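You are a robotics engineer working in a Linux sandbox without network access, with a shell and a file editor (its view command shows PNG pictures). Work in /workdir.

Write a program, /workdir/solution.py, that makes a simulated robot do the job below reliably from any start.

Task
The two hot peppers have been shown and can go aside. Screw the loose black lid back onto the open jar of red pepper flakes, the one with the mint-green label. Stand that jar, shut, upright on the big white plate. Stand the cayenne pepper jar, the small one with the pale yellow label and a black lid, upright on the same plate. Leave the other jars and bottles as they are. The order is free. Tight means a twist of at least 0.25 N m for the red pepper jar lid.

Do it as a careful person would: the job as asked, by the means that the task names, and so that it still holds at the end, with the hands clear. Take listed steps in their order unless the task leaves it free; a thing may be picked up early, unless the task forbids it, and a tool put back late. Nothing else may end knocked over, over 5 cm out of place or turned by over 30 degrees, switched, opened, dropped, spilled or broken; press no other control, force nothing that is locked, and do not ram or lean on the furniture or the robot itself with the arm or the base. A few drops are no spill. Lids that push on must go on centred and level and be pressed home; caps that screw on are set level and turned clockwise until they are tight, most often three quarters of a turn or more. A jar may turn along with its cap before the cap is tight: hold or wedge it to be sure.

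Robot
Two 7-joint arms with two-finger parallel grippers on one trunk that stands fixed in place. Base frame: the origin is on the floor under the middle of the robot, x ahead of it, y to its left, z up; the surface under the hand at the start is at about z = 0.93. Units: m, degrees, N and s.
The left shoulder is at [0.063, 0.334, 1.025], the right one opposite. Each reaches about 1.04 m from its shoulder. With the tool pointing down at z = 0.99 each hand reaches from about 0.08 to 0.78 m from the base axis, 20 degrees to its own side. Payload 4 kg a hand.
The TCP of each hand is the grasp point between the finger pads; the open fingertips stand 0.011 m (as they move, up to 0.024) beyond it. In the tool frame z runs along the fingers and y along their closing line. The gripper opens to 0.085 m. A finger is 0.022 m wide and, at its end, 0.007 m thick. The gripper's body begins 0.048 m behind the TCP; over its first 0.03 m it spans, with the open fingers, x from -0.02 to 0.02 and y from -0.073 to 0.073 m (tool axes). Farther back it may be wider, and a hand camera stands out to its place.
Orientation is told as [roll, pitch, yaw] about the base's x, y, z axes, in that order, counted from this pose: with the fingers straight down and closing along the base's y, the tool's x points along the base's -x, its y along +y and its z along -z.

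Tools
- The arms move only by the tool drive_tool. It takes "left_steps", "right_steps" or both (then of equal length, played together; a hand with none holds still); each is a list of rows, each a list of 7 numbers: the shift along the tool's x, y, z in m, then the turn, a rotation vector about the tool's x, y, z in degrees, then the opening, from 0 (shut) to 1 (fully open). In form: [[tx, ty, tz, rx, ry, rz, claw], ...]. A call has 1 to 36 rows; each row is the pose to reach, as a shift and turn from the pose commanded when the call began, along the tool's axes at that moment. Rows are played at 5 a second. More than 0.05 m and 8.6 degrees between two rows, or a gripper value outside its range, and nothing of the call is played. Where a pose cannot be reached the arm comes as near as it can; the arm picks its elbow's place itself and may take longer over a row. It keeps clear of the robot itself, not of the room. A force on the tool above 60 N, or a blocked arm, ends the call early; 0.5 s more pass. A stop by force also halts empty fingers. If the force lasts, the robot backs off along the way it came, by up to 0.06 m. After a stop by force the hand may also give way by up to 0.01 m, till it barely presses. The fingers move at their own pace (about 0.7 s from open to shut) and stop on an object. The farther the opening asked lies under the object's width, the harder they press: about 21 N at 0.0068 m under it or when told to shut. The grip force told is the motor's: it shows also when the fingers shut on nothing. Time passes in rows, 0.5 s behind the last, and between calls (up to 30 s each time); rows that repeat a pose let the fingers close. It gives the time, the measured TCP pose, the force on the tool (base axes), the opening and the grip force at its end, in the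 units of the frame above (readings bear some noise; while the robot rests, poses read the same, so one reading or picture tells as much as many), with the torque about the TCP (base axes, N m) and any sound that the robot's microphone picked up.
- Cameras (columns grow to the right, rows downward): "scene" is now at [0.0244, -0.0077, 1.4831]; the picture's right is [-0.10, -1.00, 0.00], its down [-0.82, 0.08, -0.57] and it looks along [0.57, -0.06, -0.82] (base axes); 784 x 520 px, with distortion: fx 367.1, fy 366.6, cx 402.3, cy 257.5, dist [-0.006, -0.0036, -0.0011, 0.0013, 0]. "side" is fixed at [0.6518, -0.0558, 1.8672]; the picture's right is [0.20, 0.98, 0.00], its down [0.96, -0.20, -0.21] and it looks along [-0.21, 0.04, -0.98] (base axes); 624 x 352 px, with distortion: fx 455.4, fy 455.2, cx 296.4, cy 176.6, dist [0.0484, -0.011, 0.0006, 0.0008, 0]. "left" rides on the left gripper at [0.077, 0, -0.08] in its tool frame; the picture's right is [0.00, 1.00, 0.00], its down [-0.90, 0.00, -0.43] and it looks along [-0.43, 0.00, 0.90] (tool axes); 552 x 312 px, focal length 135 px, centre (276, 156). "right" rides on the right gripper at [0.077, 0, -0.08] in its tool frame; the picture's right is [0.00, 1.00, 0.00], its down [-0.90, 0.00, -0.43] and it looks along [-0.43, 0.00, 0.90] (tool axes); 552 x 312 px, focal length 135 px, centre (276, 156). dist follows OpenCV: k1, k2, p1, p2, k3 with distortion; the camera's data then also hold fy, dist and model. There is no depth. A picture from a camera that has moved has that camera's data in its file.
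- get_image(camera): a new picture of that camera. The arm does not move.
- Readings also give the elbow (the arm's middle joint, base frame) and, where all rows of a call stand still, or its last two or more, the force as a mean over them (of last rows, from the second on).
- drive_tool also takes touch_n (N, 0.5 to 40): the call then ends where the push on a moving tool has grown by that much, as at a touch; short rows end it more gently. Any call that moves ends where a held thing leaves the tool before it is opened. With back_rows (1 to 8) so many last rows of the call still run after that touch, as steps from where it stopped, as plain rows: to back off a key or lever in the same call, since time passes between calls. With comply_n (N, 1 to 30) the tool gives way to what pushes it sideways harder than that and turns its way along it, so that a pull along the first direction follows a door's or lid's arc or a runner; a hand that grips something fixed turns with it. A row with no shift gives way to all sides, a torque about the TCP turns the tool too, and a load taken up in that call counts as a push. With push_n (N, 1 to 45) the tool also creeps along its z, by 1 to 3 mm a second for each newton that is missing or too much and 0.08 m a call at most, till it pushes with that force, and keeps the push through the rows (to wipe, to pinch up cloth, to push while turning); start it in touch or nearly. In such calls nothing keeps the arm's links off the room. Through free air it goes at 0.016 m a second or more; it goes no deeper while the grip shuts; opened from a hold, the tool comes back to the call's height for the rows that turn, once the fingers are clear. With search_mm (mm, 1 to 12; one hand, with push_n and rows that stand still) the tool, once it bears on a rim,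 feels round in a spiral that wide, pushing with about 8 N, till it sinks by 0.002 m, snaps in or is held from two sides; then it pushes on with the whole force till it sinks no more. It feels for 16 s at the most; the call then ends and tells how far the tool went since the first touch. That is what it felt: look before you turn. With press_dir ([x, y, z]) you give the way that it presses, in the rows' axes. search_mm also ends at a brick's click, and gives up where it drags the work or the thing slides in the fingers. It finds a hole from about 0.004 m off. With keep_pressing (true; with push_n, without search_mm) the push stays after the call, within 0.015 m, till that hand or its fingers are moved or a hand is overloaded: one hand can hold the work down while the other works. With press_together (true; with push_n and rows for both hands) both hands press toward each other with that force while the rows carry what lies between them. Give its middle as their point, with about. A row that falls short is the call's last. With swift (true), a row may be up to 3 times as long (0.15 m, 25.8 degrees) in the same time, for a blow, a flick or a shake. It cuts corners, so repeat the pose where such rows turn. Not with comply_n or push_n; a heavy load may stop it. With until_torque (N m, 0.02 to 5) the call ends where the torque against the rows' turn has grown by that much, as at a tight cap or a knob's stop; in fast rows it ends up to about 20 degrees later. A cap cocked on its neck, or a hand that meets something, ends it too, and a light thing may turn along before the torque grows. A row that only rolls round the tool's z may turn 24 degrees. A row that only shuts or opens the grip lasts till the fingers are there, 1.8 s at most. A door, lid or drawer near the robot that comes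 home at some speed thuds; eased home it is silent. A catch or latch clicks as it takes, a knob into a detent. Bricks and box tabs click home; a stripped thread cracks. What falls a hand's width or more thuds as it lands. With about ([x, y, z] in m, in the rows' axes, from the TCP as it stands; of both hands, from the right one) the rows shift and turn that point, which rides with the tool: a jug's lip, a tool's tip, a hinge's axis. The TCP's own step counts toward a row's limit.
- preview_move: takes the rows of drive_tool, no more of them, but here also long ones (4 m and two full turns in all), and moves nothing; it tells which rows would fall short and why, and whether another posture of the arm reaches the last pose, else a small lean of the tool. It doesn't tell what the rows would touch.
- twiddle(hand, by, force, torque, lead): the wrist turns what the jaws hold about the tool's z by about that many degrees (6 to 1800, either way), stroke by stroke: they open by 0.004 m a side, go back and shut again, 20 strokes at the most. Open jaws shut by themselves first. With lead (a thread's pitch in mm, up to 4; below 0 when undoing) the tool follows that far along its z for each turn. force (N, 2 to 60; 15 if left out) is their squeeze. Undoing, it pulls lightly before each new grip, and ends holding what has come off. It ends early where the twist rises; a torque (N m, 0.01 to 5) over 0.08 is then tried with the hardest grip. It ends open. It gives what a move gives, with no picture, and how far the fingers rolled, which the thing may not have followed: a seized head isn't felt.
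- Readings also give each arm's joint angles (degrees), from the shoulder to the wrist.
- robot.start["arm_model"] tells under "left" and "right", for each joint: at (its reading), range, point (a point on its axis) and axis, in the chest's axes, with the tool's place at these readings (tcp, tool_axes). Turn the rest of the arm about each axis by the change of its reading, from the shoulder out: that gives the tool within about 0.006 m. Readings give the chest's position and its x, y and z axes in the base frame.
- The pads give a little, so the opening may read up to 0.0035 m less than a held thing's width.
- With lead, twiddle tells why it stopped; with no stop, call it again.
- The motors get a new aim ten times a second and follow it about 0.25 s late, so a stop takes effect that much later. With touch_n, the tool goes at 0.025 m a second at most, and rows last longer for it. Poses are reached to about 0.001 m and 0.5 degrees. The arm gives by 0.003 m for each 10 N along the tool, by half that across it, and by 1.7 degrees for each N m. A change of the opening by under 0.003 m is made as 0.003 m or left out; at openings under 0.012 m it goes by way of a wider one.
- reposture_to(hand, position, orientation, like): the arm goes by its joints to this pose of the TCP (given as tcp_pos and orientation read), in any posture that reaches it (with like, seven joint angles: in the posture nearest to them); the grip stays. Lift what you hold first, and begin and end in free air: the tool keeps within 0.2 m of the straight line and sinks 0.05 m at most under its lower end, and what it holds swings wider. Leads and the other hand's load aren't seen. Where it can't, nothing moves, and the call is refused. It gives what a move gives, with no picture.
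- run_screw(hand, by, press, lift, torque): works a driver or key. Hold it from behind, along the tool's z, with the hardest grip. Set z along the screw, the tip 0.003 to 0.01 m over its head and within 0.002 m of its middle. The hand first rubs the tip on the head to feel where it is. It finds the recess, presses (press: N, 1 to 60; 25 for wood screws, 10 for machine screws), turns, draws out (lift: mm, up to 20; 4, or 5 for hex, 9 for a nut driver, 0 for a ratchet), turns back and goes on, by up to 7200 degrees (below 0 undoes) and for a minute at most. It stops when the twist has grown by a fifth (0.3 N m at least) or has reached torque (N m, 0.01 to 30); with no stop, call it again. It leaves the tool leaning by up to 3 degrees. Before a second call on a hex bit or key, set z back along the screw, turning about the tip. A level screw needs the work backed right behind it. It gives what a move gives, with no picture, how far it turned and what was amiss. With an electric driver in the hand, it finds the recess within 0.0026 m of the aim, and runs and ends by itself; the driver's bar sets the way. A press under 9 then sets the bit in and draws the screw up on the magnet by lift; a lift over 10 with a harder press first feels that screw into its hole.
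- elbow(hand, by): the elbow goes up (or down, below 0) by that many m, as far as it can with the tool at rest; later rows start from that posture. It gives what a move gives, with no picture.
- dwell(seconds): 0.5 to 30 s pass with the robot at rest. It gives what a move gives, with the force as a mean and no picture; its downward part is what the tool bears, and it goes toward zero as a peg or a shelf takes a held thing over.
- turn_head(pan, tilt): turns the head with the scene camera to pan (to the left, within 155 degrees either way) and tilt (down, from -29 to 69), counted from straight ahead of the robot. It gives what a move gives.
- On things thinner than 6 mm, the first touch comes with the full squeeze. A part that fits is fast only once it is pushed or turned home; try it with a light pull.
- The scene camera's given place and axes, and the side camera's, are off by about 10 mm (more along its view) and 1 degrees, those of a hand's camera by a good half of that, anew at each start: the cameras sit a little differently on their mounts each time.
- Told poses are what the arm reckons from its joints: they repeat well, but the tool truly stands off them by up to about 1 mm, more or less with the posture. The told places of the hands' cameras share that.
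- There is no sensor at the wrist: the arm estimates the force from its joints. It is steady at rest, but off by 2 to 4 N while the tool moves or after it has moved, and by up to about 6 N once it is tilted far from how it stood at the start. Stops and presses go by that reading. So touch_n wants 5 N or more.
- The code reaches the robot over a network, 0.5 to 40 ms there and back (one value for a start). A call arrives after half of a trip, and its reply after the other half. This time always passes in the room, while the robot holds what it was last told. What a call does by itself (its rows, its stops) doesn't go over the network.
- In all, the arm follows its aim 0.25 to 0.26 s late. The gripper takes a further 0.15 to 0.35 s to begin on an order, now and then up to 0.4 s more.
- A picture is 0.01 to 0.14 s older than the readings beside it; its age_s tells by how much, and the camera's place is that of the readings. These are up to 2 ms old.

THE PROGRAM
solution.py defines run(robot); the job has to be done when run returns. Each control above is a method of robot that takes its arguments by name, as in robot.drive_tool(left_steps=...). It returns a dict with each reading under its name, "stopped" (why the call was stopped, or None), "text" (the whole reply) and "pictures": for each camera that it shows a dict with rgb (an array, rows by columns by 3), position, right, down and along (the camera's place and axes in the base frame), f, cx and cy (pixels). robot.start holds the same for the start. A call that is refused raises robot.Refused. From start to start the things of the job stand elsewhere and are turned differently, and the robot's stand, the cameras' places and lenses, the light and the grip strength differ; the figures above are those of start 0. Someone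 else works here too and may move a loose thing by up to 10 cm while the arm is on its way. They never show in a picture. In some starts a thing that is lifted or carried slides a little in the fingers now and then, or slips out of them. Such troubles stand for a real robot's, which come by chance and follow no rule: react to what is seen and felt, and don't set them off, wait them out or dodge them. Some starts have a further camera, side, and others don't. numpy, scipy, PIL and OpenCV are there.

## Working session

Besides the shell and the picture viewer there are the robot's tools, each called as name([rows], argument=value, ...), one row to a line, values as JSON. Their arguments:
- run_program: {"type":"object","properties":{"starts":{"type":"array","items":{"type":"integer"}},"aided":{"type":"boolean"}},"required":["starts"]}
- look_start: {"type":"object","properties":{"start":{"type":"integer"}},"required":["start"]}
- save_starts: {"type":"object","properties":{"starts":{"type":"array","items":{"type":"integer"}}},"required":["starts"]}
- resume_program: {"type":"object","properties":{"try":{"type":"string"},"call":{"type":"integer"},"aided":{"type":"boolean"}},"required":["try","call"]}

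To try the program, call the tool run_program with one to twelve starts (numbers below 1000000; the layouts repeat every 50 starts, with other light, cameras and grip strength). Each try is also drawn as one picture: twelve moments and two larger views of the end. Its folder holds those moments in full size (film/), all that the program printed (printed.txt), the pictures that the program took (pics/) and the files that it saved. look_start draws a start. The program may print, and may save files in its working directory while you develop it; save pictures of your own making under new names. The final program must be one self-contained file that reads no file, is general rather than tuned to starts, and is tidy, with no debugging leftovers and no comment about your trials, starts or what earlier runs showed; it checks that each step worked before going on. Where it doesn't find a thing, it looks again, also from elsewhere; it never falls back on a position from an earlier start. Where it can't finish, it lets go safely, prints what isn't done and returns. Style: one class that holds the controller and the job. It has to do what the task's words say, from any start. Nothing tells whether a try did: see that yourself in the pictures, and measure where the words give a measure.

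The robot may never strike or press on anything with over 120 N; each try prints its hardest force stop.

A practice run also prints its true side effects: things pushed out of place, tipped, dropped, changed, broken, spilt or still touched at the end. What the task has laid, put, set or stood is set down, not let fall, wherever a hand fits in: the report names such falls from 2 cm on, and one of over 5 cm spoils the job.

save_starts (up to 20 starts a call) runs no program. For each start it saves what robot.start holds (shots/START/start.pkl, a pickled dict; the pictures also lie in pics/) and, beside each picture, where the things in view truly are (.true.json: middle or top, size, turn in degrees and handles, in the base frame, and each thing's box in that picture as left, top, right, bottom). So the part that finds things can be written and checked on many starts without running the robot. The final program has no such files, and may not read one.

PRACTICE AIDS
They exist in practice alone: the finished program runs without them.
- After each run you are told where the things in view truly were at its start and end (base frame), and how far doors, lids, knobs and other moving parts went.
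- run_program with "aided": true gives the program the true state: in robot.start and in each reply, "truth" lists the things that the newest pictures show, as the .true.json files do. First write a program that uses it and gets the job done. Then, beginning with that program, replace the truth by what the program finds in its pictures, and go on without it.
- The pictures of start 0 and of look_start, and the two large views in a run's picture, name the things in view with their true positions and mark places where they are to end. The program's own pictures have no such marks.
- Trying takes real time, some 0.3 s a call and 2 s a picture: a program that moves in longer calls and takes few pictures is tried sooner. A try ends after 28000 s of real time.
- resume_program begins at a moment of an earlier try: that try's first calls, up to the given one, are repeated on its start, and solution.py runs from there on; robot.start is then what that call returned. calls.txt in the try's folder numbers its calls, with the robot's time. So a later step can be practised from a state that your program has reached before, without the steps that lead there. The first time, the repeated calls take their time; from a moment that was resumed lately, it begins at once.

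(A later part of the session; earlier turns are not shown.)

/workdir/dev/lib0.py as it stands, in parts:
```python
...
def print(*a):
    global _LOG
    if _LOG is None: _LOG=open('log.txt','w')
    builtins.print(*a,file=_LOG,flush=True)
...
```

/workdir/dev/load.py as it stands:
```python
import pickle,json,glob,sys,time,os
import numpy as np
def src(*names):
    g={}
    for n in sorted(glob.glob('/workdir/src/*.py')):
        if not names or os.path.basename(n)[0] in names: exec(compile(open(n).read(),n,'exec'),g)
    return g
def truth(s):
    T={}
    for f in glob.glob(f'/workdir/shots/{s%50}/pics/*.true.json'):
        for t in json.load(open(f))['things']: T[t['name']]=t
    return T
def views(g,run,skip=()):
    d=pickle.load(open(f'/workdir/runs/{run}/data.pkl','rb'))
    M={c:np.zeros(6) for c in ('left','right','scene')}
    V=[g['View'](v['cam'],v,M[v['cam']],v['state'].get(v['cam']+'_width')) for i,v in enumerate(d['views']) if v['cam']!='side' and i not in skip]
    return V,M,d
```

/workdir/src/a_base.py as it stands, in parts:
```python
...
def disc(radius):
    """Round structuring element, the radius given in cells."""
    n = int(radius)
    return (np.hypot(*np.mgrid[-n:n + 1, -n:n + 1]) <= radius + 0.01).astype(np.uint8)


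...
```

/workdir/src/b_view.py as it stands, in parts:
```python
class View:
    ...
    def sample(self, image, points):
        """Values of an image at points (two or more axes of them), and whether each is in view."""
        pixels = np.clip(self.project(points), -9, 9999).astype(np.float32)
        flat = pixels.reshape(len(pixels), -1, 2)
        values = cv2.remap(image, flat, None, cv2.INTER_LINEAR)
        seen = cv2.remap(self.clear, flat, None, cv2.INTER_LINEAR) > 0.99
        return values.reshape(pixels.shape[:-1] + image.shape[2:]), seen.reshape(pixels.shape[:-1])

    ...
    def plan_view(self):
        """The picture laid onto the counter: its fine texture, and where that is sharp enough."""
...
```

```bash
cd /workdir && cat tab.py && python3 tab.py | head -70; cat shots/0/pics/000_scene.true.json | head -c 2500; cat dev/t2.py
```

```text
import json,glob,pickle,sys,os
for s in sorted(int(x) for x in os.listdir('shots')):
    if len(sys.argv)>1 and s<int(sys.argv[1]): continue
    T={}
    for f in glob.glob(f'shots/{s}/pics/*.true.json'):
        for t in json.load(open(f))['things']: T[t['name']]=t
    d=pickle.load(open(f'shots/{s}/start.pkl','rb'))
    g=lambda n:(T[n].get('centre') or T[n].get('top'))[:2] if n in T else None
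    print(s,len(d['pictures']),'jar',g('red pepper jar'),'lid',g('red pepper jar lid'),'cay',g('cayenne pepper jar'),'plate',g('dinner plate'),'salt',g('seasoned salt jar cap'))
    for n,t in T.items():
        if 'size' not in t: print('     ',t)
0 4 jar [0.693, -0.058] lid [0.6, 0.08] cay [0.571, 0.178] plate [0.433, -0.205] salt [0.707, -0.215]
1 4 jar [0.782, 0.371] lid [0.6, 0.18] cay [0.656, 0.09] plate [0.456, -0.2] salt [0.707, -0.115]
2 4 jar [0.667, 0.052] lid [0.55, 0.13] cay [0.629, -0.072] plate [0.406, -0.098] salt [0.657, -0.165]
3 4 jar [0.692, 0.066] lid [0.55, 0.18] cay [0.671, 0.359] plate [0.462, -0.277] salt [0.657, -0.115]
4 4 jar [0.666, -0.019] lid [0.55, 0.13] cay [0.61, 0.26] plate [0.417, -0.254] salt [0.657, -0.165]
5 4 jar [0.635, 0.245] lid [0.55, 0.13] cay [0.686, 0.006] plate [0.345, -0.332] salt [0.657, -0.165]
6 4 jar [0.69, 0.074] lid [0.55, 0.13] cay [0.594, 0.223] plate [0.369, -0.146] salt [0.657, -0.165]
7 4 jar [0.638, 0.06] lid [0.55, 0.13] cay [0.568, 0.231] plate [0.385, -0.371] salt [0.657, -0.165]
8 4 jar [0.642, 0.069] lid [0.55, 0.13] cay [0.773, 0.336] plate [0.416, -0.203] salt [0.657, -0.165]
9 4 jar [0.322, 0.037] lid None cay [0.538, 0.076] plate [0.862, 0.11] salt None
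      {'name': 'grinder head', 'centre': [0.392, 0.216, 1.022], 'handles': [[0.392, 0.216, 1.014]], 'moves': 'turns', 'axis': [0.0, 0.0, 1.0], 'pivot': [0.392, 0.216, 1.005], 'now': -0.0, 'shut_open': [0.0, 360.0], 'box': [288, 104, 308, 121]}
10 4 jar [0.683, 0.172] lid [0.55, 0.18] cay [0.746, 0.338] plate [0.42, -0.044] salt [0.657, -0.115]
11 4 jar [0.709, 0.1] lid [0.55, 0.18] cay [0.7, 0.349] plate [0.369, -0.217] salt [0.657, -0.115]
12 4 jar [0.759, 0.353] lid [0.55, 0.18] cay [0.653, 0.1] plate [0.391, -0.191] salt [0.657, -0.115]
13 4 jar [0.654, -0.005] lid [0.55, 0.13] cay [0.585, 0.293] plate [0.348, 0.064] salt None
14 4 jar [0.862, 0.251] lid [0.6, 0.08] cay [0.726, 0.326] plate [0.437, -0.196] salt [0.707, -0.215]
15 4 jar [0.671, 0.257] lid [0.6, 0.13] cay [0.657, 0.035] plate [0.49, -0.371] salt [0.707, -0.165]
16 4 jar [0.643, -0.047] lid [0.55, 0.08] cay [0.604, 0.165] plate [0.399, -0.212] salt [0.657, -0.215]
17 4 jar [0.735, 0.357] lid [0.6, 0.18] cay [0.585, 0.298] plate [0.476, -0.174] salt [0.707, -0.115]
18 4 jar [0.953, 0.029] lid [0.6, 0.18] cay [0.752, 0.178] plate [0.452, -0.196] salt [0.707, -0.115]
19 4 jar [0.698, 0.121] lid [0.55, 0.13] cay [0.795, 0.315] plate [0.436, -0.338] salt [0.657, -0.165]
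20 4 jar [0.645, 0.081] lid [0.6, 0.18] cay [0.794, 0.407] plate [0.466, -0.203] salt [0.707, -0.115]
21 4 jar [0.724, 0.233] lid [0.55, 0.08] cay [0.624, 0.224] plate [0.4, -0.394] salt [0.657, -0.215]
22 4 jar [0.655, -0.089] lid [0.6, 0.13] cay [0.795, 0.373] plate [0.411, -0.225] salt [0.707, -0.165]
23 4 jar [0.565, 0.199] lid [0.55, 0.13] cay [0.763, 0.353] plate [0.421, -0.271] salt [0.657, -0.165]
24 4 jar [0.676, 0.041] lid [0.6, 0.18] cay [0.69, 0.21] plate [0.45, -0.272] salt [0.707, -0.115]
25 4 jar [0.616, 0.167] lid [0.55, 0.08] cay [0.548, -0.042] plate [0.411, -0.309] salt [0.657, -0.215]
26 4 jar [0.608, -0.115] lid [0.55, 0.08] cay [0.537, 0.236] plate [0.386, -0.239] salt [0.657, -0.215]
27 4 jar [0.705, 0.36] lid [0.55, 0.18] cay [0.658, -0.011] plate [0.43, -0.01] salt [0.657, -0.115]
28 4 jar [0.616, -0.009] lid [0.55, 0.13] cay [0.728, 0.351] plate [0.4, -0.356] salt [0.657, -0.165]
29 4 jar [0.616, 0.168] lid [0.55, 0.08] cay [0.643, -0.032] plate [0.472, -0.288] salt [0.657, -0.215]
30 4 jar [0.703, 0.131] lid [0.6, 0.08] cay [0.684, 0.277] plate [0.478, -0.149] salt [0.707, -0.215]
31 4 jar [0.627, -0.028] lid [0.55, 0.13] cay [0.566, 0.28] plate [0.39, -0.374] salt [0.657, -0.165]
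32 4 jar [0.657, 0.058] lid [0.55, 0.13] cay [0.654, -0.051] plate [0.384, -0.343] salt [0.657, -0.165]
33 4 jar [0.696, 0.04] lid [0.65, 0.13] cay [0.77, 0.0] plate [0.471, -0.119] salt [0.757, -0.165]
34 4 jar [0.671, 0.003] lid [0.55, 0.08] cay [0.637, 0.144] plate [0.436, -0.363] salt [0.657, -0.215]
35 4 jar [0.612, 0.109] lid [0.6, 0.18] cay [0.692, 0.023] plate [0.471, -0.133] salt [0.707, -0.115]
36 4 jar [0.677, -0.107] lid [0.6, 0.08] cay [0.747, -0.028] plate [0.418, -0.146] salt [0.707, -0.215]
37 4 jar [0.63, -0.017] lid [0.6, 0.08] cay [0.689, 0.246] plate [0.487, -0.36] salt [0.707, -0.215]
38 4 jar [0.673, 0.056] lid [0.55, 0.13] cay [0.788, 0.353] plate [0.395, -0.204] salt [0.657, -0.165]
39 4 jar [0.905, 0.3] lid [0.6, 0.13] cay [0.751, 0.31] plate [0.411, -0.114] salt [0.707, -0.165]
40 4 jar [0.66, -0.072] lid [0.55, 0.13] cay [0.724, 0.343] plate [0.386, -0.131] salt [0.657, -0.165]
41 4 jar [0.64, 0.068] lid [0.55, 0.08] cay [0.548, 0.165] plate [0.364, -0.336] salt [0.657, -0.215]
42 4 jar [0.618, 0.276] lid [0.55, 0.13] cay [0.674, -0.032] plate [0.387, -0.275] salt [0.657, -0.165]
43 4 jar [0.677, 0.237] lid [0.6, 0.13] cay [0.861, 0.326] plate [0.458, -0.194] salt [0.707, -0.165]
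44 4 jar [0.294, 0.038] lid None cay [0.603, -0.182] plate [0.787, 0.114] salt None
      {'name': 'grinder head', 'centre': [0.392, 0.216, 1.022], 'handles': [[0.392, 0.216, 1.014]], 'moves': 'turns', 'axis': [0.0, 0.0, 1.0], 'pivot': [0.392, 0.216, 1.005], 'now': -0.0, 'shut_open': [0.0, 360.0], 'box': [324, 144, 349, 165]}
45 4 jar [0.844, 0.302] lid [0.6, 0.13] cay [0.598, 0.231] plate [0.415, -0.321] salt [0.707, -0.165]
46 4 jar [0.676, 0.032] lid [0.55, 0.13] cay [0.64, 0.15] plate [0.405, -0.128] salt [0.657, -0.165]
47 4 jar [0.928, 0.0] lid [0.55, 0.13] cay [0.571, 0.253] plate [0.374, -0.278] salt [0.657, -0.165]
48 4 jar [0.616, 0.209] lid [0.55, 0.08] cay [0.604, 0.291] plate [0.374, -0.166] salt [0.657, -0.215]
49 4 jar [0.747, 0.284] lid [0.55, 0.08] cay [0.616, 0.224] plate [0.387, -0.332] salt [0.657, -0.215]
50 4 jar [0.693, -0.058] lid [0.6, 0.08] cay [0.571, 0.178] plate [0.433, -0.205] salt [0.707, -0.215]
51 4 jar [0.782, 0.371] lid [0.6, 0.18] cay [0.656, 0.09] plate [0.456, -0.2] salt [0.707, -0.115]
59 4 jar [0.322, 0.037] lid None cay [0.538, 0.076] plate [0.862, 0.11] salt None
      {'name': 'grinder head', 'centre': [0.392, 0.216, 1.022], 'handles': [[0.392, 0.216, 1.014]], 'moves': 'turns', 'axis': [0.0, 0.0, 1.0], 'pivot': [0.392, 0.216, 1.005], 'now': -0.0, 'shut_open': [0.0, 360.0], 'box': [297, 145, 317, 159]}
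68 4 jar [0.953, 0.029] lid [0.6, 0.18] cay [0.752, 0.178] plate [0.452, -0.196] salt [0.707, -0.115]
109 4 jar [0.322, 0.037] lid None cay [0.538, 0.076] plate [0.862, 0.11] salt None
      {'name': 'grinder head', 'centre': [0.392, 0.216, 1.022], 'handles': [[0.392, 0.216, 1.014]], 'moves': 'turns', 'axis': [0.0, 0.0, 1.0], 'pivot': [0.392, 0.216, 1.005], 'now': -0.0, 'shut_open': [0.0, 360.0], 'box': [261, 118, 282, 126]}
118 4 jar [0.953, 0.029] lid [0.6, 0.18] cay [0.752, 0.178] plate [0.452, -0.196] salt [0.707, -0.115]
{"time_s": 0.0, "things": [{"name": "red pepper jar", "centre": [0.693, -0.058, 0.982], "size": [0.048, 0.048, 0.103], "yaw": 84.0, "tilt": 0, "foot_top_z": [0.93, 1.033], "box": [378, 106, 402, 159]}, {"name": "dinner plate", "centre": [0.433, -0.205, 0.942], "size": [0.27, 0.266, 0.025], "yaw": -175.0, "tilt": 0, "foot_top_z": [0.93, 0.955], "box": [409, 178, 559, 294]}, {"name": "cayenne pepper jar", "centre": [0.571, 0.178, 0.982], "size": [0.048, 0.048, 0.103], "yaw": 154.0, "tilt": 0, "foot_top_z": [0.93, 1.033], "box": [257, 171, 291, 207]}, {"name": "cayenne pepper jar lid", "centre": [0.571, 0.178, 1.029], "size": [0.049, 0.049, 0.016], "yaw": 154.0, "tilt": 0, "foot_top_z": [1.021, 1.037]}, {"name": "red pepper jar lid", "centre": [0.6, 0.08, 0.938], "size": [0.049, 0.049, 0.016], "yaw": -90.0, "tilt": 0, "foot_top_z": [0.93, 0.946], "box": [320, 172, 341, 194]}, {"name": "seasoned salt jar cap", "centre": [0.707, -0.215, 0.998], "size": [0.038, 0.037, 0.013], "yaw": -88.0, "tilt": 0, "foot_top_z": [0.991, 1.004]}]}import sys;sys.path.insert(0,'/workdir/dev')
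from lib0 import *
from builtins import print
def track(A,q,pts):
    p0,Ra=A.fk(q)[:2]
    for p1,Rb in pts:
        p1=np.array(p1);rv=Rot.from_matrix(Ra.T@Rb).as_rotvec();n=int(max(1,np.linalg.norm(p1-p0)/0.02,np.degrees(np.linalg.norm(rv))/4))
        for k in range(1,n+1): q,e=A.ik(q,p0+(p1-p0)*k/n,Ra@Rot.from_rotvec(rv*k/n).as_matrix())
        p0,Ra=p1,Rb
    return q
d=pickle.load(open(f'/workdir/runs/008_start8/data.pkl','rb'));h='right'
A=Arm(d['start']['arm_model'][h],np.array(d['start']['chest position']))
R=att(35,78);p=np.array([0.642,0.069,0.985])-0.006*R[:,2]
q=track(A,np.radians([-23.1, -14.7, -11.2, 97.6, -9.4, 67.5, 12.8]),[(p-0.1*R[:,2]+[0,0,0.1],R),(p-0.08*R[:,2],R)]);print(np.degrees(q).round(1))
q=track(A,q,[(p,R)]);print(np.degrees(q).round(1))
q=track(A,q,[([0.4948, -0.0135, 0.9971],R)]);print(np.degrees(q).round(1))
for run in ('006_start0','006_start9'):
 d=pickle.load(open(f'/workdir/runs/{run}/data.pkl','rb'))
 for h in HANDS:
  A=Arm(d['start']['arm_model'][h],np.array(d['start']['chest position']));L=d['log'];o=[]
  for a,b in zip(L[2:],L[3:]):
    qa,qb=np.array(a[h+'_joint angles']),np.array(b[h+'_joint angles'])
    if np.abs(qa-qb).max()>2:
        q=track(A,np.radians(qa),[(b[h+'_tcp_pos'],rpy2R(b[h+'_orientation']))]);o.append(round(float(np.linalg.norm(A.fk(q)[2][3]-b[h+'_elbow'])),3))
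  print(run,h,o)
```

View /workdir/start0/pics/000_scene.png

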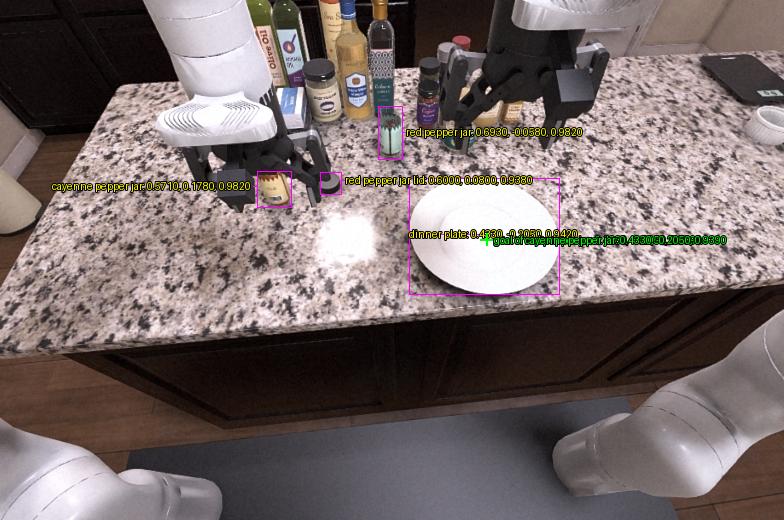

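View /workdir/pics/v.png

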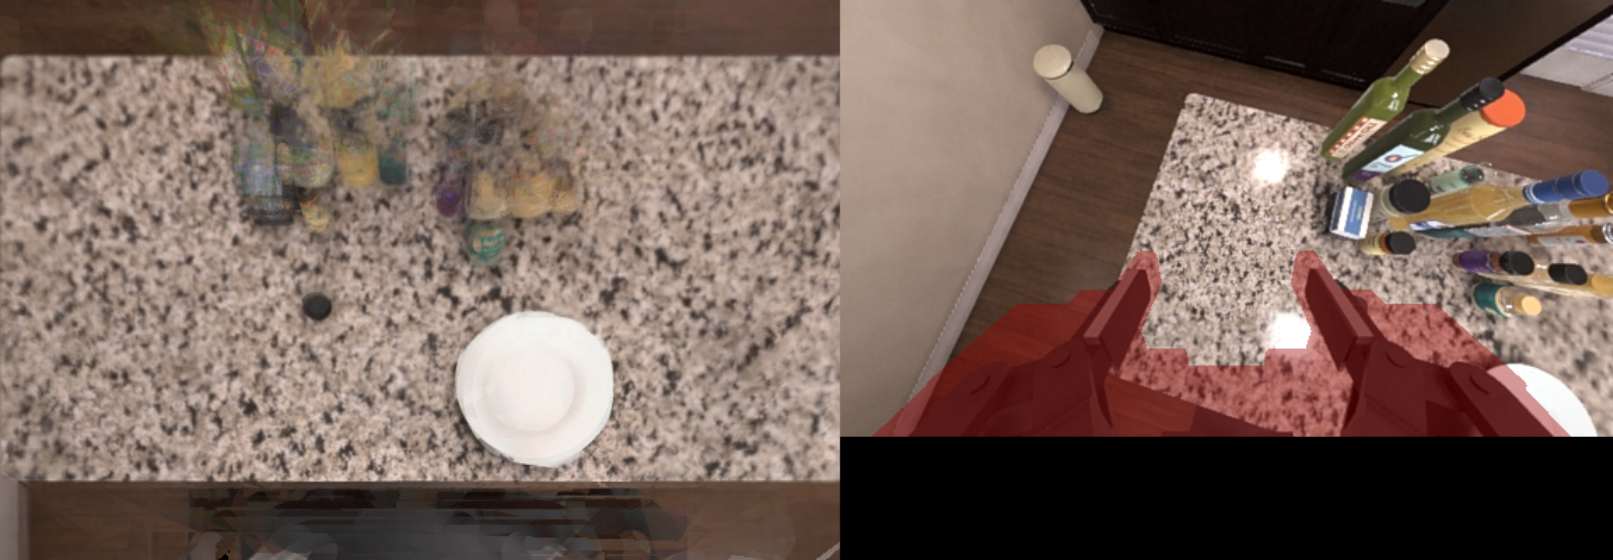

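```bash
cd /workdir/dev && cat > t4.py <<'E'
from load import *
import cv2
from scipy import ndimage
g=src('a','b');np.set_printoptions(precision=2,suppress=True,linewidth=150)
out=[]
for run in ('006_start0','006_start9','006_start18','006_start33'):
    V,M,d=views(g,run,skip=(0,1,2,3,23))
    f=f'/tmp/M_{run}.pkl'
    if os.path.exists(f):
        for c,m in pickle.load(open(f,'rb')).items(): M[c][:]=m
    else:
        g['calibrate'](V,M);pickle.dump(M,open(f,'wb'))
    t=time.time()
    plans=[v.plan_view() for v in V]
    blur=lambda a:cv2.GaussianBlur(a,(0,0),2.5)
    mean=[blur(p[0]) for p in plans];sd=[np.sqrt(blur(p[0]**2)-m*m+0.015**2) for p,m in zip(plans,mean)]
    n=len(V);votes=np.zeros((n,)+plans[0][0].shape,np.uint8)
    for a in range(n):
        for b in range(a):
            if np.linalg.norm(V[a].told_place-V[b].told_place)<0.08: continue
            c=(blur(plans[a][0]*plans[b][0])-mean[a]*mean[b])/(sd[a]*sd[b])
            ok=(c>0.75)&plans[a][1]&plans[b][1]
            votes[a]+=ok;votes[b]+=ok
    vis=[cv2.morphologyEx((v>=1).astype(np.uint8),cv2.MORPH_OPEN,g['disc'](2)) for v in votes]
    vis2=[cv2.morphologyEx((v>=2).astype(np.uint8),cv2.MORPH_OPEN,g['disc'](2)) for v in votes]
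    print(time.time()-t,[v.camera[0] for v in V])
    P=g['grid'](0.0025)
    print(np.array([v.sample(v.rgb,P)[0][m>0].mean(0) for v,m in zip(V,vis2)]).round().T)
    out.append(np.hstack([np.sum(vis,0)[::-1,::-1],np.sum(vis2,0)[::-1,::-1]]))
o=np.vstack(out[:3]);o=cv2.applyColorMap(np.clip(o*14+(o>0)*50,0,255).astype(np.uint8),cv2.COLORMAP_INFERNO)
cv2.imwrite('/workdir/pics/v.png',o)
E
python3 t4.py
```

```text
1.125976800918579 ['s', 'l', 'l', 'l', 'l', 'l', 'l', 'l', 'l', 'l', 'r', 'r', 'r', 'r', 'r', 'r', 'r', 'r', 'r']
[[176. 197. 190. 185. 192. 206. 194. 182. 209. 181. 177. 180. 174. 167. 165. 173. 184. 178. 172.]
 [157. 183. 176. 170. 175. 190. 179. 168. 195. 167. 166. 168. 160. 154. 152. 161. 172. 165. 161.]
 [156. 183. 176. 168. 174. 189. 179. 167. 195. 167. 166. 167. 158. 152. 149. 159. 171. 164. 161.]]
1.3212077617645264 ['s', 'l', 'l', 'l', 'l', 'l', 'l', 'l', 'l', 'l', 'r', 'r', 'r', 'r', 'r', 'r', 'r', 'r', 'r']
[[161. 167. 150. 172. 159. 145. 150. 164. 137. 162. 169. 167. 148. 170. 171. 164. 156. 154. 148.]
 [143. 153. 137. 158. 144. 131. 136. 150. 125. 148. 148. 146. 128. 149. 149. 144. 137. 135. 129.]
 [130. 144. 129. 148. 134. 121. 127. 141. 116. 139. 136. 135. 117. 137. 138. 132. 126. 125. 119.]]
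1.1604256629943848 ['s', 'l', 'l', 'l', 'l', 'l', 'l', 'l', 'l', 'l', 'r', 'r', 'r', 'r', 'r', 'r', 'r', 'r', 'r']
[[159. 156. 170. 144. 153. 165. 148. 153. 167. 156. 139. 137. 145. 137. 128. 152. 151. 149. 152.]
 [137. 137. 150. 124. 133. 144. 130. 135. 148. 138. 123. 120. 126. 119. 112. 133. 133. 131. 134.]
 [126. 128. 140. 115. 123. 134. 121. 125. 138. 129. 114. 111. 116. 109. 102. 123. 123. 121. 124.]]
1.2289671897888184 ['s', 'l', 'l', 'l', 'l', 'l', 'l', 'l', 'l', 'l', 'r', 'r', 'r', 'r', 'r', 'r', 'r', 'r', 'r']
[[184. 195. 200. 191. 173. 199. 179. 178. 204. 190. 180. 184. 186. 190. 180. 184. 183. 195. 183.]
 [162. 173. 177. 168. 150. 176. 159. 155. 183. 167. 154. 156. 155. 159. 150. 155. 156. 166. 156.]
 [155. 160. 164. 155. 138. 163. 147. 143. 170. 154. 139. 141. 139. 143. 134. 140. 141. 150. 142.]]
```

View /workdir/pics/v.png

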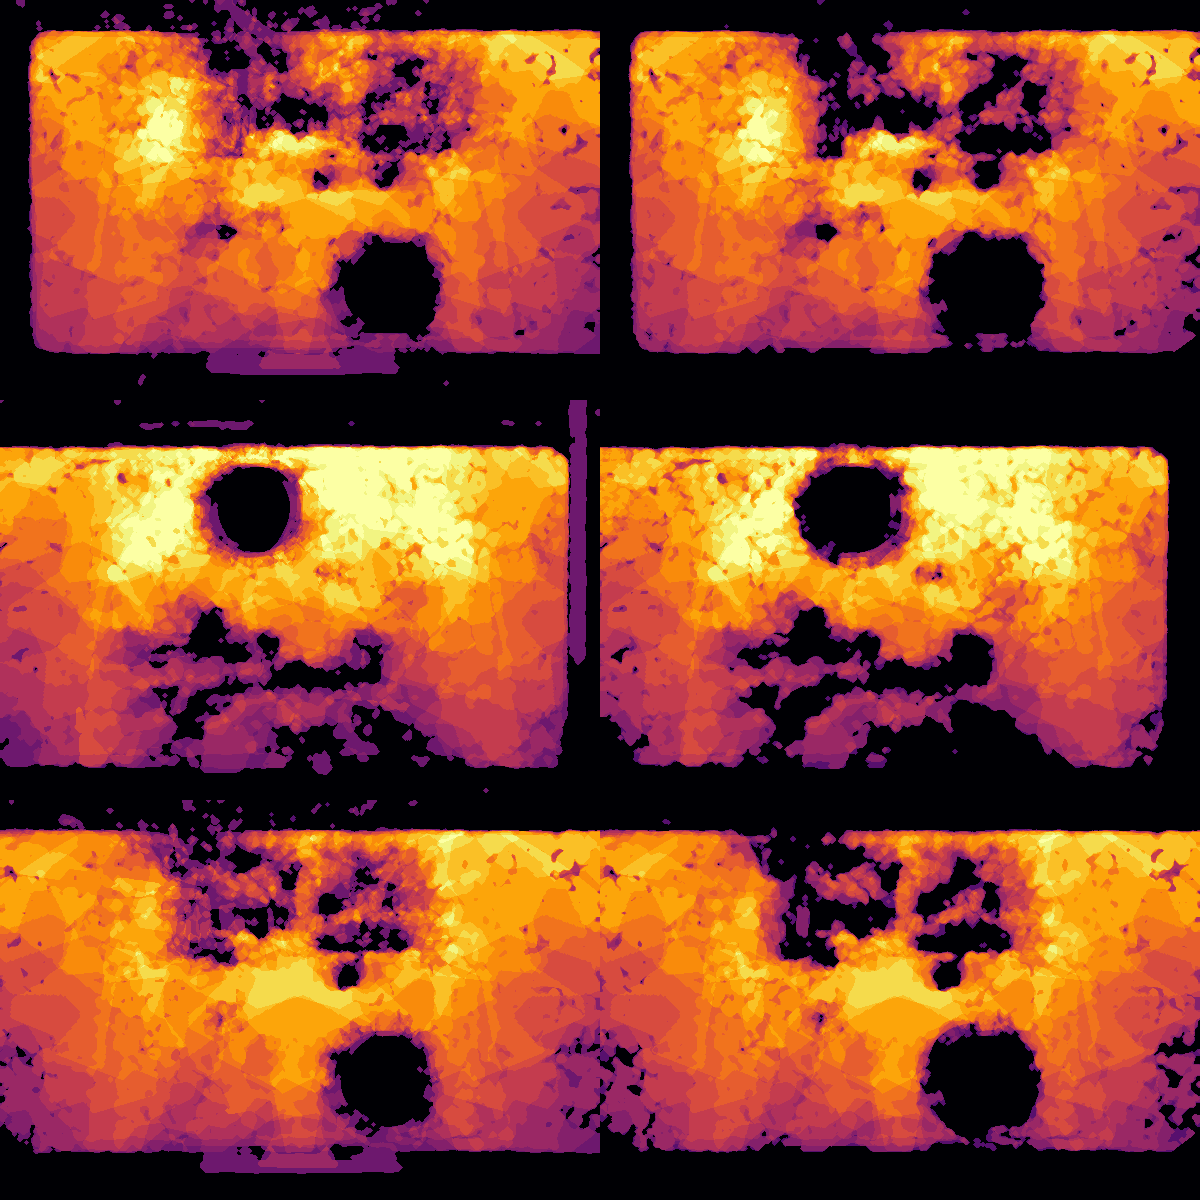

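```bash
cd /workdir/dev && cat > t4.py <<'E'
from load import *
import cv2
from scipy import ndimage
g=src('a','b');np.set_printoptions(precision=2,suppress=True,linewidth=150)
out=[];disc=g['disc']
for run in ('006_start0','006_start9','006_start18','006_start33'):
    V,M,d=views(g,run,skip=(0,1,2,3,23))
    for c,m in pickle.load(open(f'/tmp/M_{run}.pkl','rb')).items(): M[c][:]=m
    t=time.time()
    plans=[v.plan_view() for v in V]
    blur=lambda a,s=2.5:cv2.GaussianBlur(a,(0,0),s)
    mean=[blur(p[0]) for p in plans];sd=[np.sqrt(blur(p[0]**2)-m*m+0.015**2) for p,m in zip(plans,mean)]
    n=len(V);votes=np.zeros((n,)+plans[0][0].shape,np.uint8)
    P=g['grid'](0.0025)
    def match(okv):
      votes=np.zeros((n,)+plans[0][0].shape,np.uint8)
      for a in range(n):
        for b in range(a):
            if np.linalg.norm(V[a].told_place-V[b].told_place)<0.08: continue
            c=(blur(plans[a][0]*plans[b][0])-mean[a]*mean[b])/(sd[a]*sd[b])
            ok=(c>0.72)&okv[a]&okv[b]
            votes[a]+=ok;votes[b]+=ok
      return votes
    votes=match([p[1] for p in plans])
    rgb=[v.sample(v.rgb,P)[0] for v in V]
    gain=[np.median(c[m>=2],0) for c,m in zip(rgb,votes)]
    N=[blur(c/k,1.0) for c,k in zip(rgb,gain)]
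    def chroma(c):
        s=c.mean(-1)+0.25
        return np.stack([(c[...,0]-c[...,1])/s,(c[...,1]-c[...,2])/s],-1)
    C=[chroma(c) for c in N]
    print([np.percentile(c[m>=3],[1,99],axis=0).T.round(3).tolist() for c,m in list(zip(C,votes))[:3]])
    neutral=[(np.abs(c[...,0]+0.005)<0.055)&(np.abs(c[...,1]+0.005)<0.055) for c in C]
    votes=match([p[1]&m for p,m in zip(plans,neutral)])
    vis=[cv2.morphologyEx((v>=2).astype(np.uint8),cv2.MORPH_OPEN,disc(2)) for v in votes]
    w=np.array(vis,np.float32)[...,None];ref=(np.array(N)*w).sum(0)/(w.sum(0)+1e-6)
    cnt=np.sum(vis,0)
    o=cv2.applyColorMap(np.clip(cnt*14+(cnt>0)*50,0,255).astype(np.uint8),cv2.COLORMAP_INFERNO)
    k=7
    out.append(np.hstack([o,np.clip(ref[...,::-1]*150,0,255),np.clip(N[k][...,::-1]*150*(0.6+0.4*vis[k][...,None])+(1-vis[k][...,None])*np.array([60,0,0]),0,255)])[::-1,::-1][20:360])
    print(time.time()-t)
o=np.vstack(out[:3])
cv2.imwrite('/workdir/pics/v.png',o)
E
python3 t4.py
```

```text
[[[-0.042, 0.131], [-0.033, 0.061]], [[-0.053, 0.147], [-0.03, 0.102]], [[-0.047, 0.162], [-0.028, 0.112]]]
2.6247384548187256
[[[-0.053, 0.157], [-0.038, 0.114]], [[-0.05, 0.133], [-0.053, 0.1]], [[-0.047, 0.15], [-0.05, 0.113]]]
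1.7997939586639404
[[[-0.029, 0.076], [-0.032, 0.039]], [[-0.036, 0.103], [-0.033, 0.065]], [[-0.08, 0.146], [-0.038, 0.093]]]
1.796987533569336
[[[-0.052, 0.132], [-0.032, 0.055]], [[-0.07, 0.167], [-0.038, 0.114]], [[-0.075, 0.172], [-0.036, 0.119]]]
1.8952596187591553[ WARN:0@9.033] global loadsave.cpp:1063 imwrite_ Unsupported depth image for selected encoder is fallbacked to CV_8U.
```

View /workdir/pics/v.png

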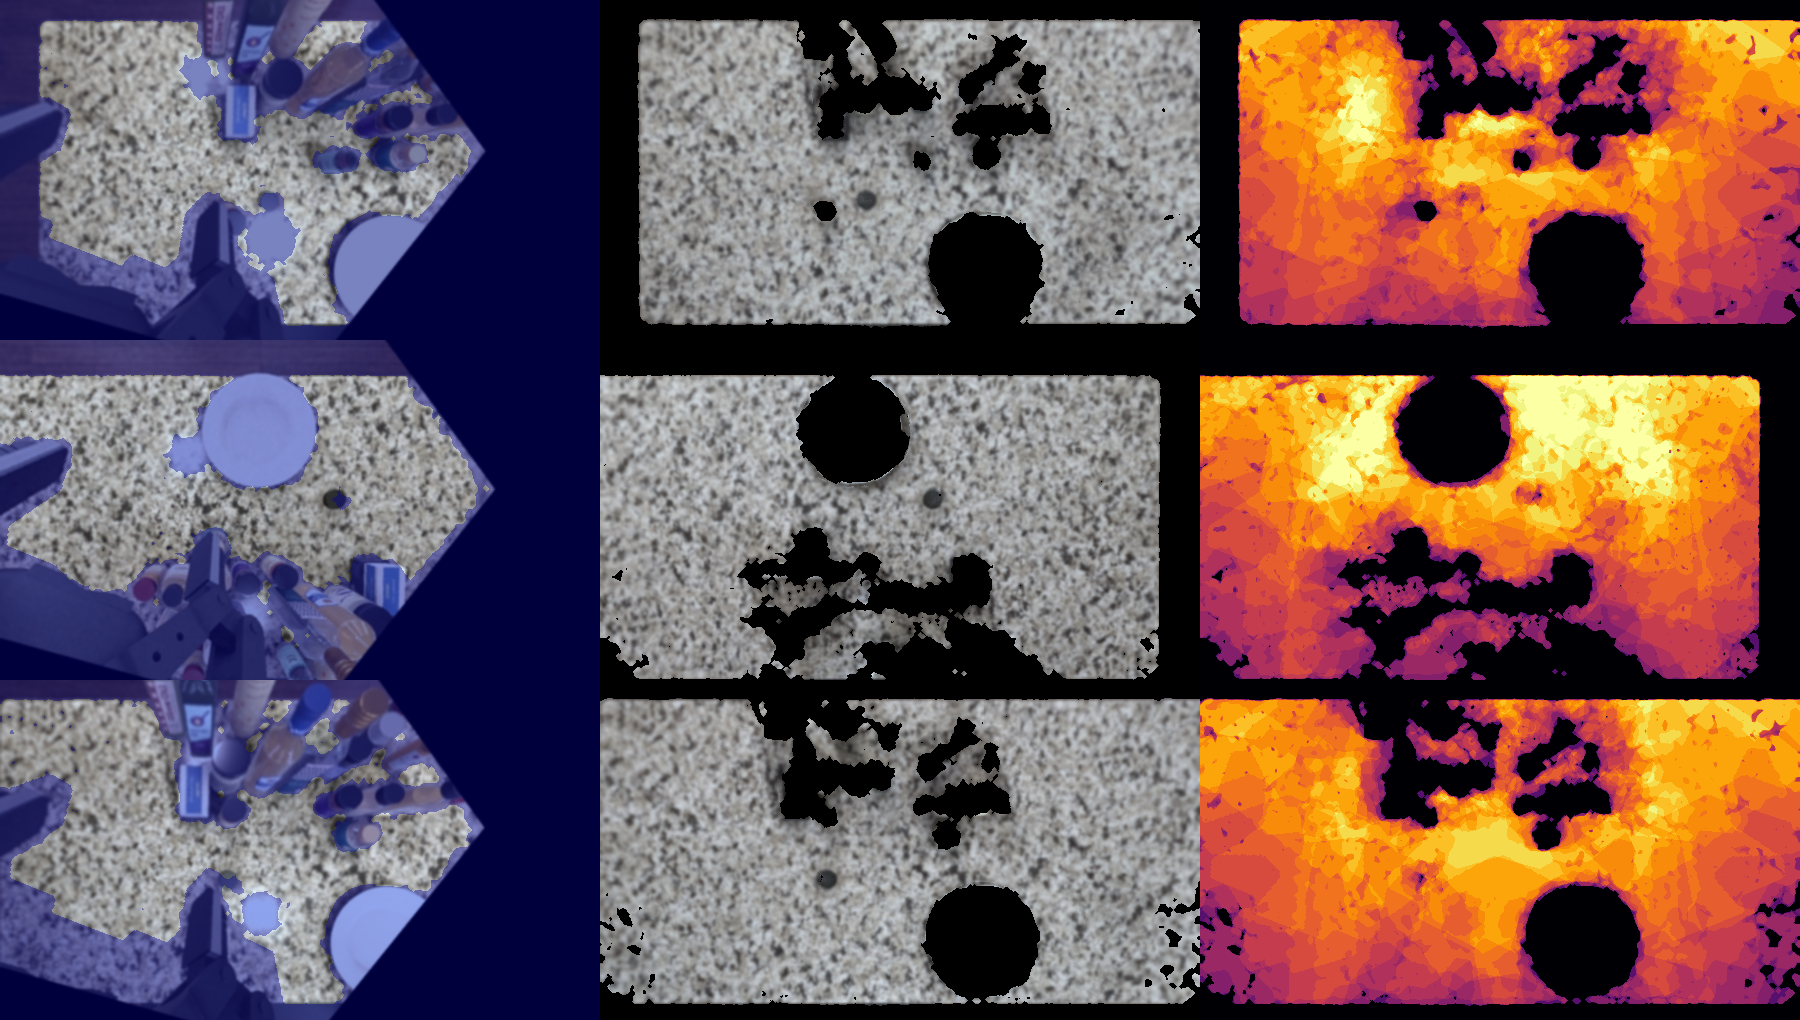

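```bash
cd /workdir/dev && cat > t5.py <<'E'
from load import *
import cv2,itertools
g=src('a','b')
d=pickle.load(open('/workdir/runs/009_start8/data.pkl','rb'))
print([(i,v['cam'],round(v['state'].get(v['cam']+'_width',0),3)) for i,v in enumerate(d['views'])])
ims=[]
for i in (2,4,5,6):
    v=d['views'][i];w=v['state'][v['cam']+'_width']
    im=cv2.resize((255*(v['rgb'][...,::-1]/255)**0.7).astype(np.uint8),None,fx=1.6,fy=1.6,interpolation=cv2.INTER_CUBIC)
    axes = np.array([[0, 1, 0], [-0.903, 0, -0.43], [-0.43, 0, 0.903]]).T
    gap,tip=w/2,g['tip_reach'](w)
    def box(x,y,z):return np.array(list(itertools.product(x,y,z)))
    parts=[box((-.011,.011),(gap,gap+.008),(tip-.038,tip)),
       np.r_[box((-.014,.014),(gap,gap+.016),(tip-.05,tip-.034)),box((-.014,.014),(.05+.45*gap,),(-.072,))],
       np.r_[box((-.02,.02),(gap+.002,gap+.016),(tip-.046,)),box((-.02,.02),(.008,.05+.45*gap),(-.085,))]]
    for P in parts:
        l=(P-[0.077,0,-0.08])@axes;px=(l[:,:2]/l[:,2:]*135+[276,156])*1.6
        cv2.polylines(im,[cv2.convexHull(px.round().astype(np.int32))],True,(0,255,0),1)
    ims.append(im)
cv2.imwrite('/workdir/pics/v.png',np.vstack([np.hstack(ims[:2]),np.hstack(ims[2:])]))
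E
python3 t5.py; ls ../runs/010_start54 ../runs/010_start54/pics; cat e5.py
```

```text
[(0, 'scene', 0), (1, 'right', 0.085), (2, 'left', 0.085), (3, 'side', 0), (4, 'right', 0.048), (5, 'right', 0.047), (6, 'left', 0.049), (7, 'left', 0.049), (8, 'left', 0.049), (9, 'left', 0.049), (10, 'left', 0.049), (11, 'left', 0.049), (12, 'left', 0.049), (13, 'left', 0.049), (14, 'left', 0.048), (15, 'left', 0.048), (16, 'left', 0.048), (17, 'left', 0.048), (18, 'left', 0.048), (19, 'left', 0.048), (20, 'left', 0.048), (21, 'left', 0.048), (22, 'left', 0.048), (23, 'left', 0.048), (24, 'left', 0.062), (25, 'left', 0.048)]
../runs/010_start54:
calls.txt
film
film.png
log.txt
pics
printed.txt
solution.py

../runs/010_start54/pics:
000_left.json
000_left.png
000_right.json
000_right.png
000_scene.json
000_scene.png
000_side.json
000_side.png
004_left.json
004_left.png
006_left.json
006_left.png
010_left.json
010_left.png
012_left.json
012_left.png
014_left.json
014_left.png
017_left.json
017_left.png
019_left.json
019_left.png
023_left.json
023_left.png
025_left.json
025_left.png
027_left.json
027_left.png
031_left.json
031_left.png
033_left.json
033_left.png
035_left.json
035_left.png
038_left.json
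038_left.png
040_left.json
040_left.png
043_left.json
043_left.png
046_left.json
046_left.png
048_left.json
048_left.png
051_left.json
051_left.png
054_left.json
054_left.png
056_left.json
056_left.png
058_left.json
058_left.png
060_left.json
060_left.png
061_scene.json
061_scene.png
064_left.json
064_left.png
def tr(b,n,cam,tag=''):
    b.look(cam);T={t['name']:t for t in b.truth}
    print('      truth',tag,n,(T[n]['centre'],T[n]['yaw'],T[n]['tilt']) if n in T else None, b.last[cam+'_tcp_pos'],b.last[cam+'_width'],b.last[cam+'_grasp_force'],b.last['time'])
    return np.array(T[n]['centre']) if n in T else None
def run(robot):
    b=Bot(robot);T={t['name']:t for t in robot.start['truth']}
    S={'left':1,'right':-1};g={}
    for h in HANDS:
        p=b.cmd[h][0];e=np.array([0.42,S[h]*0.35,1.2])
        g[h]=[(p*0.4+e*0.6,att(0,15,80*S[h])),(e,att(0,30,0))]
    b.move(**g);h='left'
    for n,to in (('red pepper jar lid',[0.36,0.42]),('cayenne pepper jar',[0.38,0.3]),('red pepper jar',[0.45,0.2])):
        if n not in T: continue
        c=np.array(T[n]['centre']);lid=n.endswith('lid')
        R=att(-15,0 if lid else 40);off=np.array([0,0,0.016 if lid else 0.022])
        if lid:R=att(-90,0) 
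        b.move(claw=0.85,left=(c+off-0.06*R[:,2]+[0,0,0.08],R));c2=tr(b,n,h,'pre');c=c if c2 is None else c2
        b.move(left=(c+off-0.05*R[:,2],R));c2=tr(b,n,h,'near');c=c if c2 is None else c2
        b.move(step=0.02,left=(c+off,R));b.grip(h,0);tr(b,n,h,'grip')
        H=0.14 if lid else 0.05
        for P in (c+off+[0,0,0.012],c+off+[0,0,H],np.r_[to,c[2]+H]+off,np.r_[to,c[2]]+off):
            r=b.move(step=0.025,left=(P,R));tr(b,n,h,'carry')
            if r['stopped']:b.take(robot.dwell(seconds=1));tr(b,n,h,'after');b.look('scene');break
        b.grip(h,0.08);b.move(left=(b.cmd[h][0]+[0,0,0.16 if lid else 0.12],R));tr(b,n,h,'end')
```

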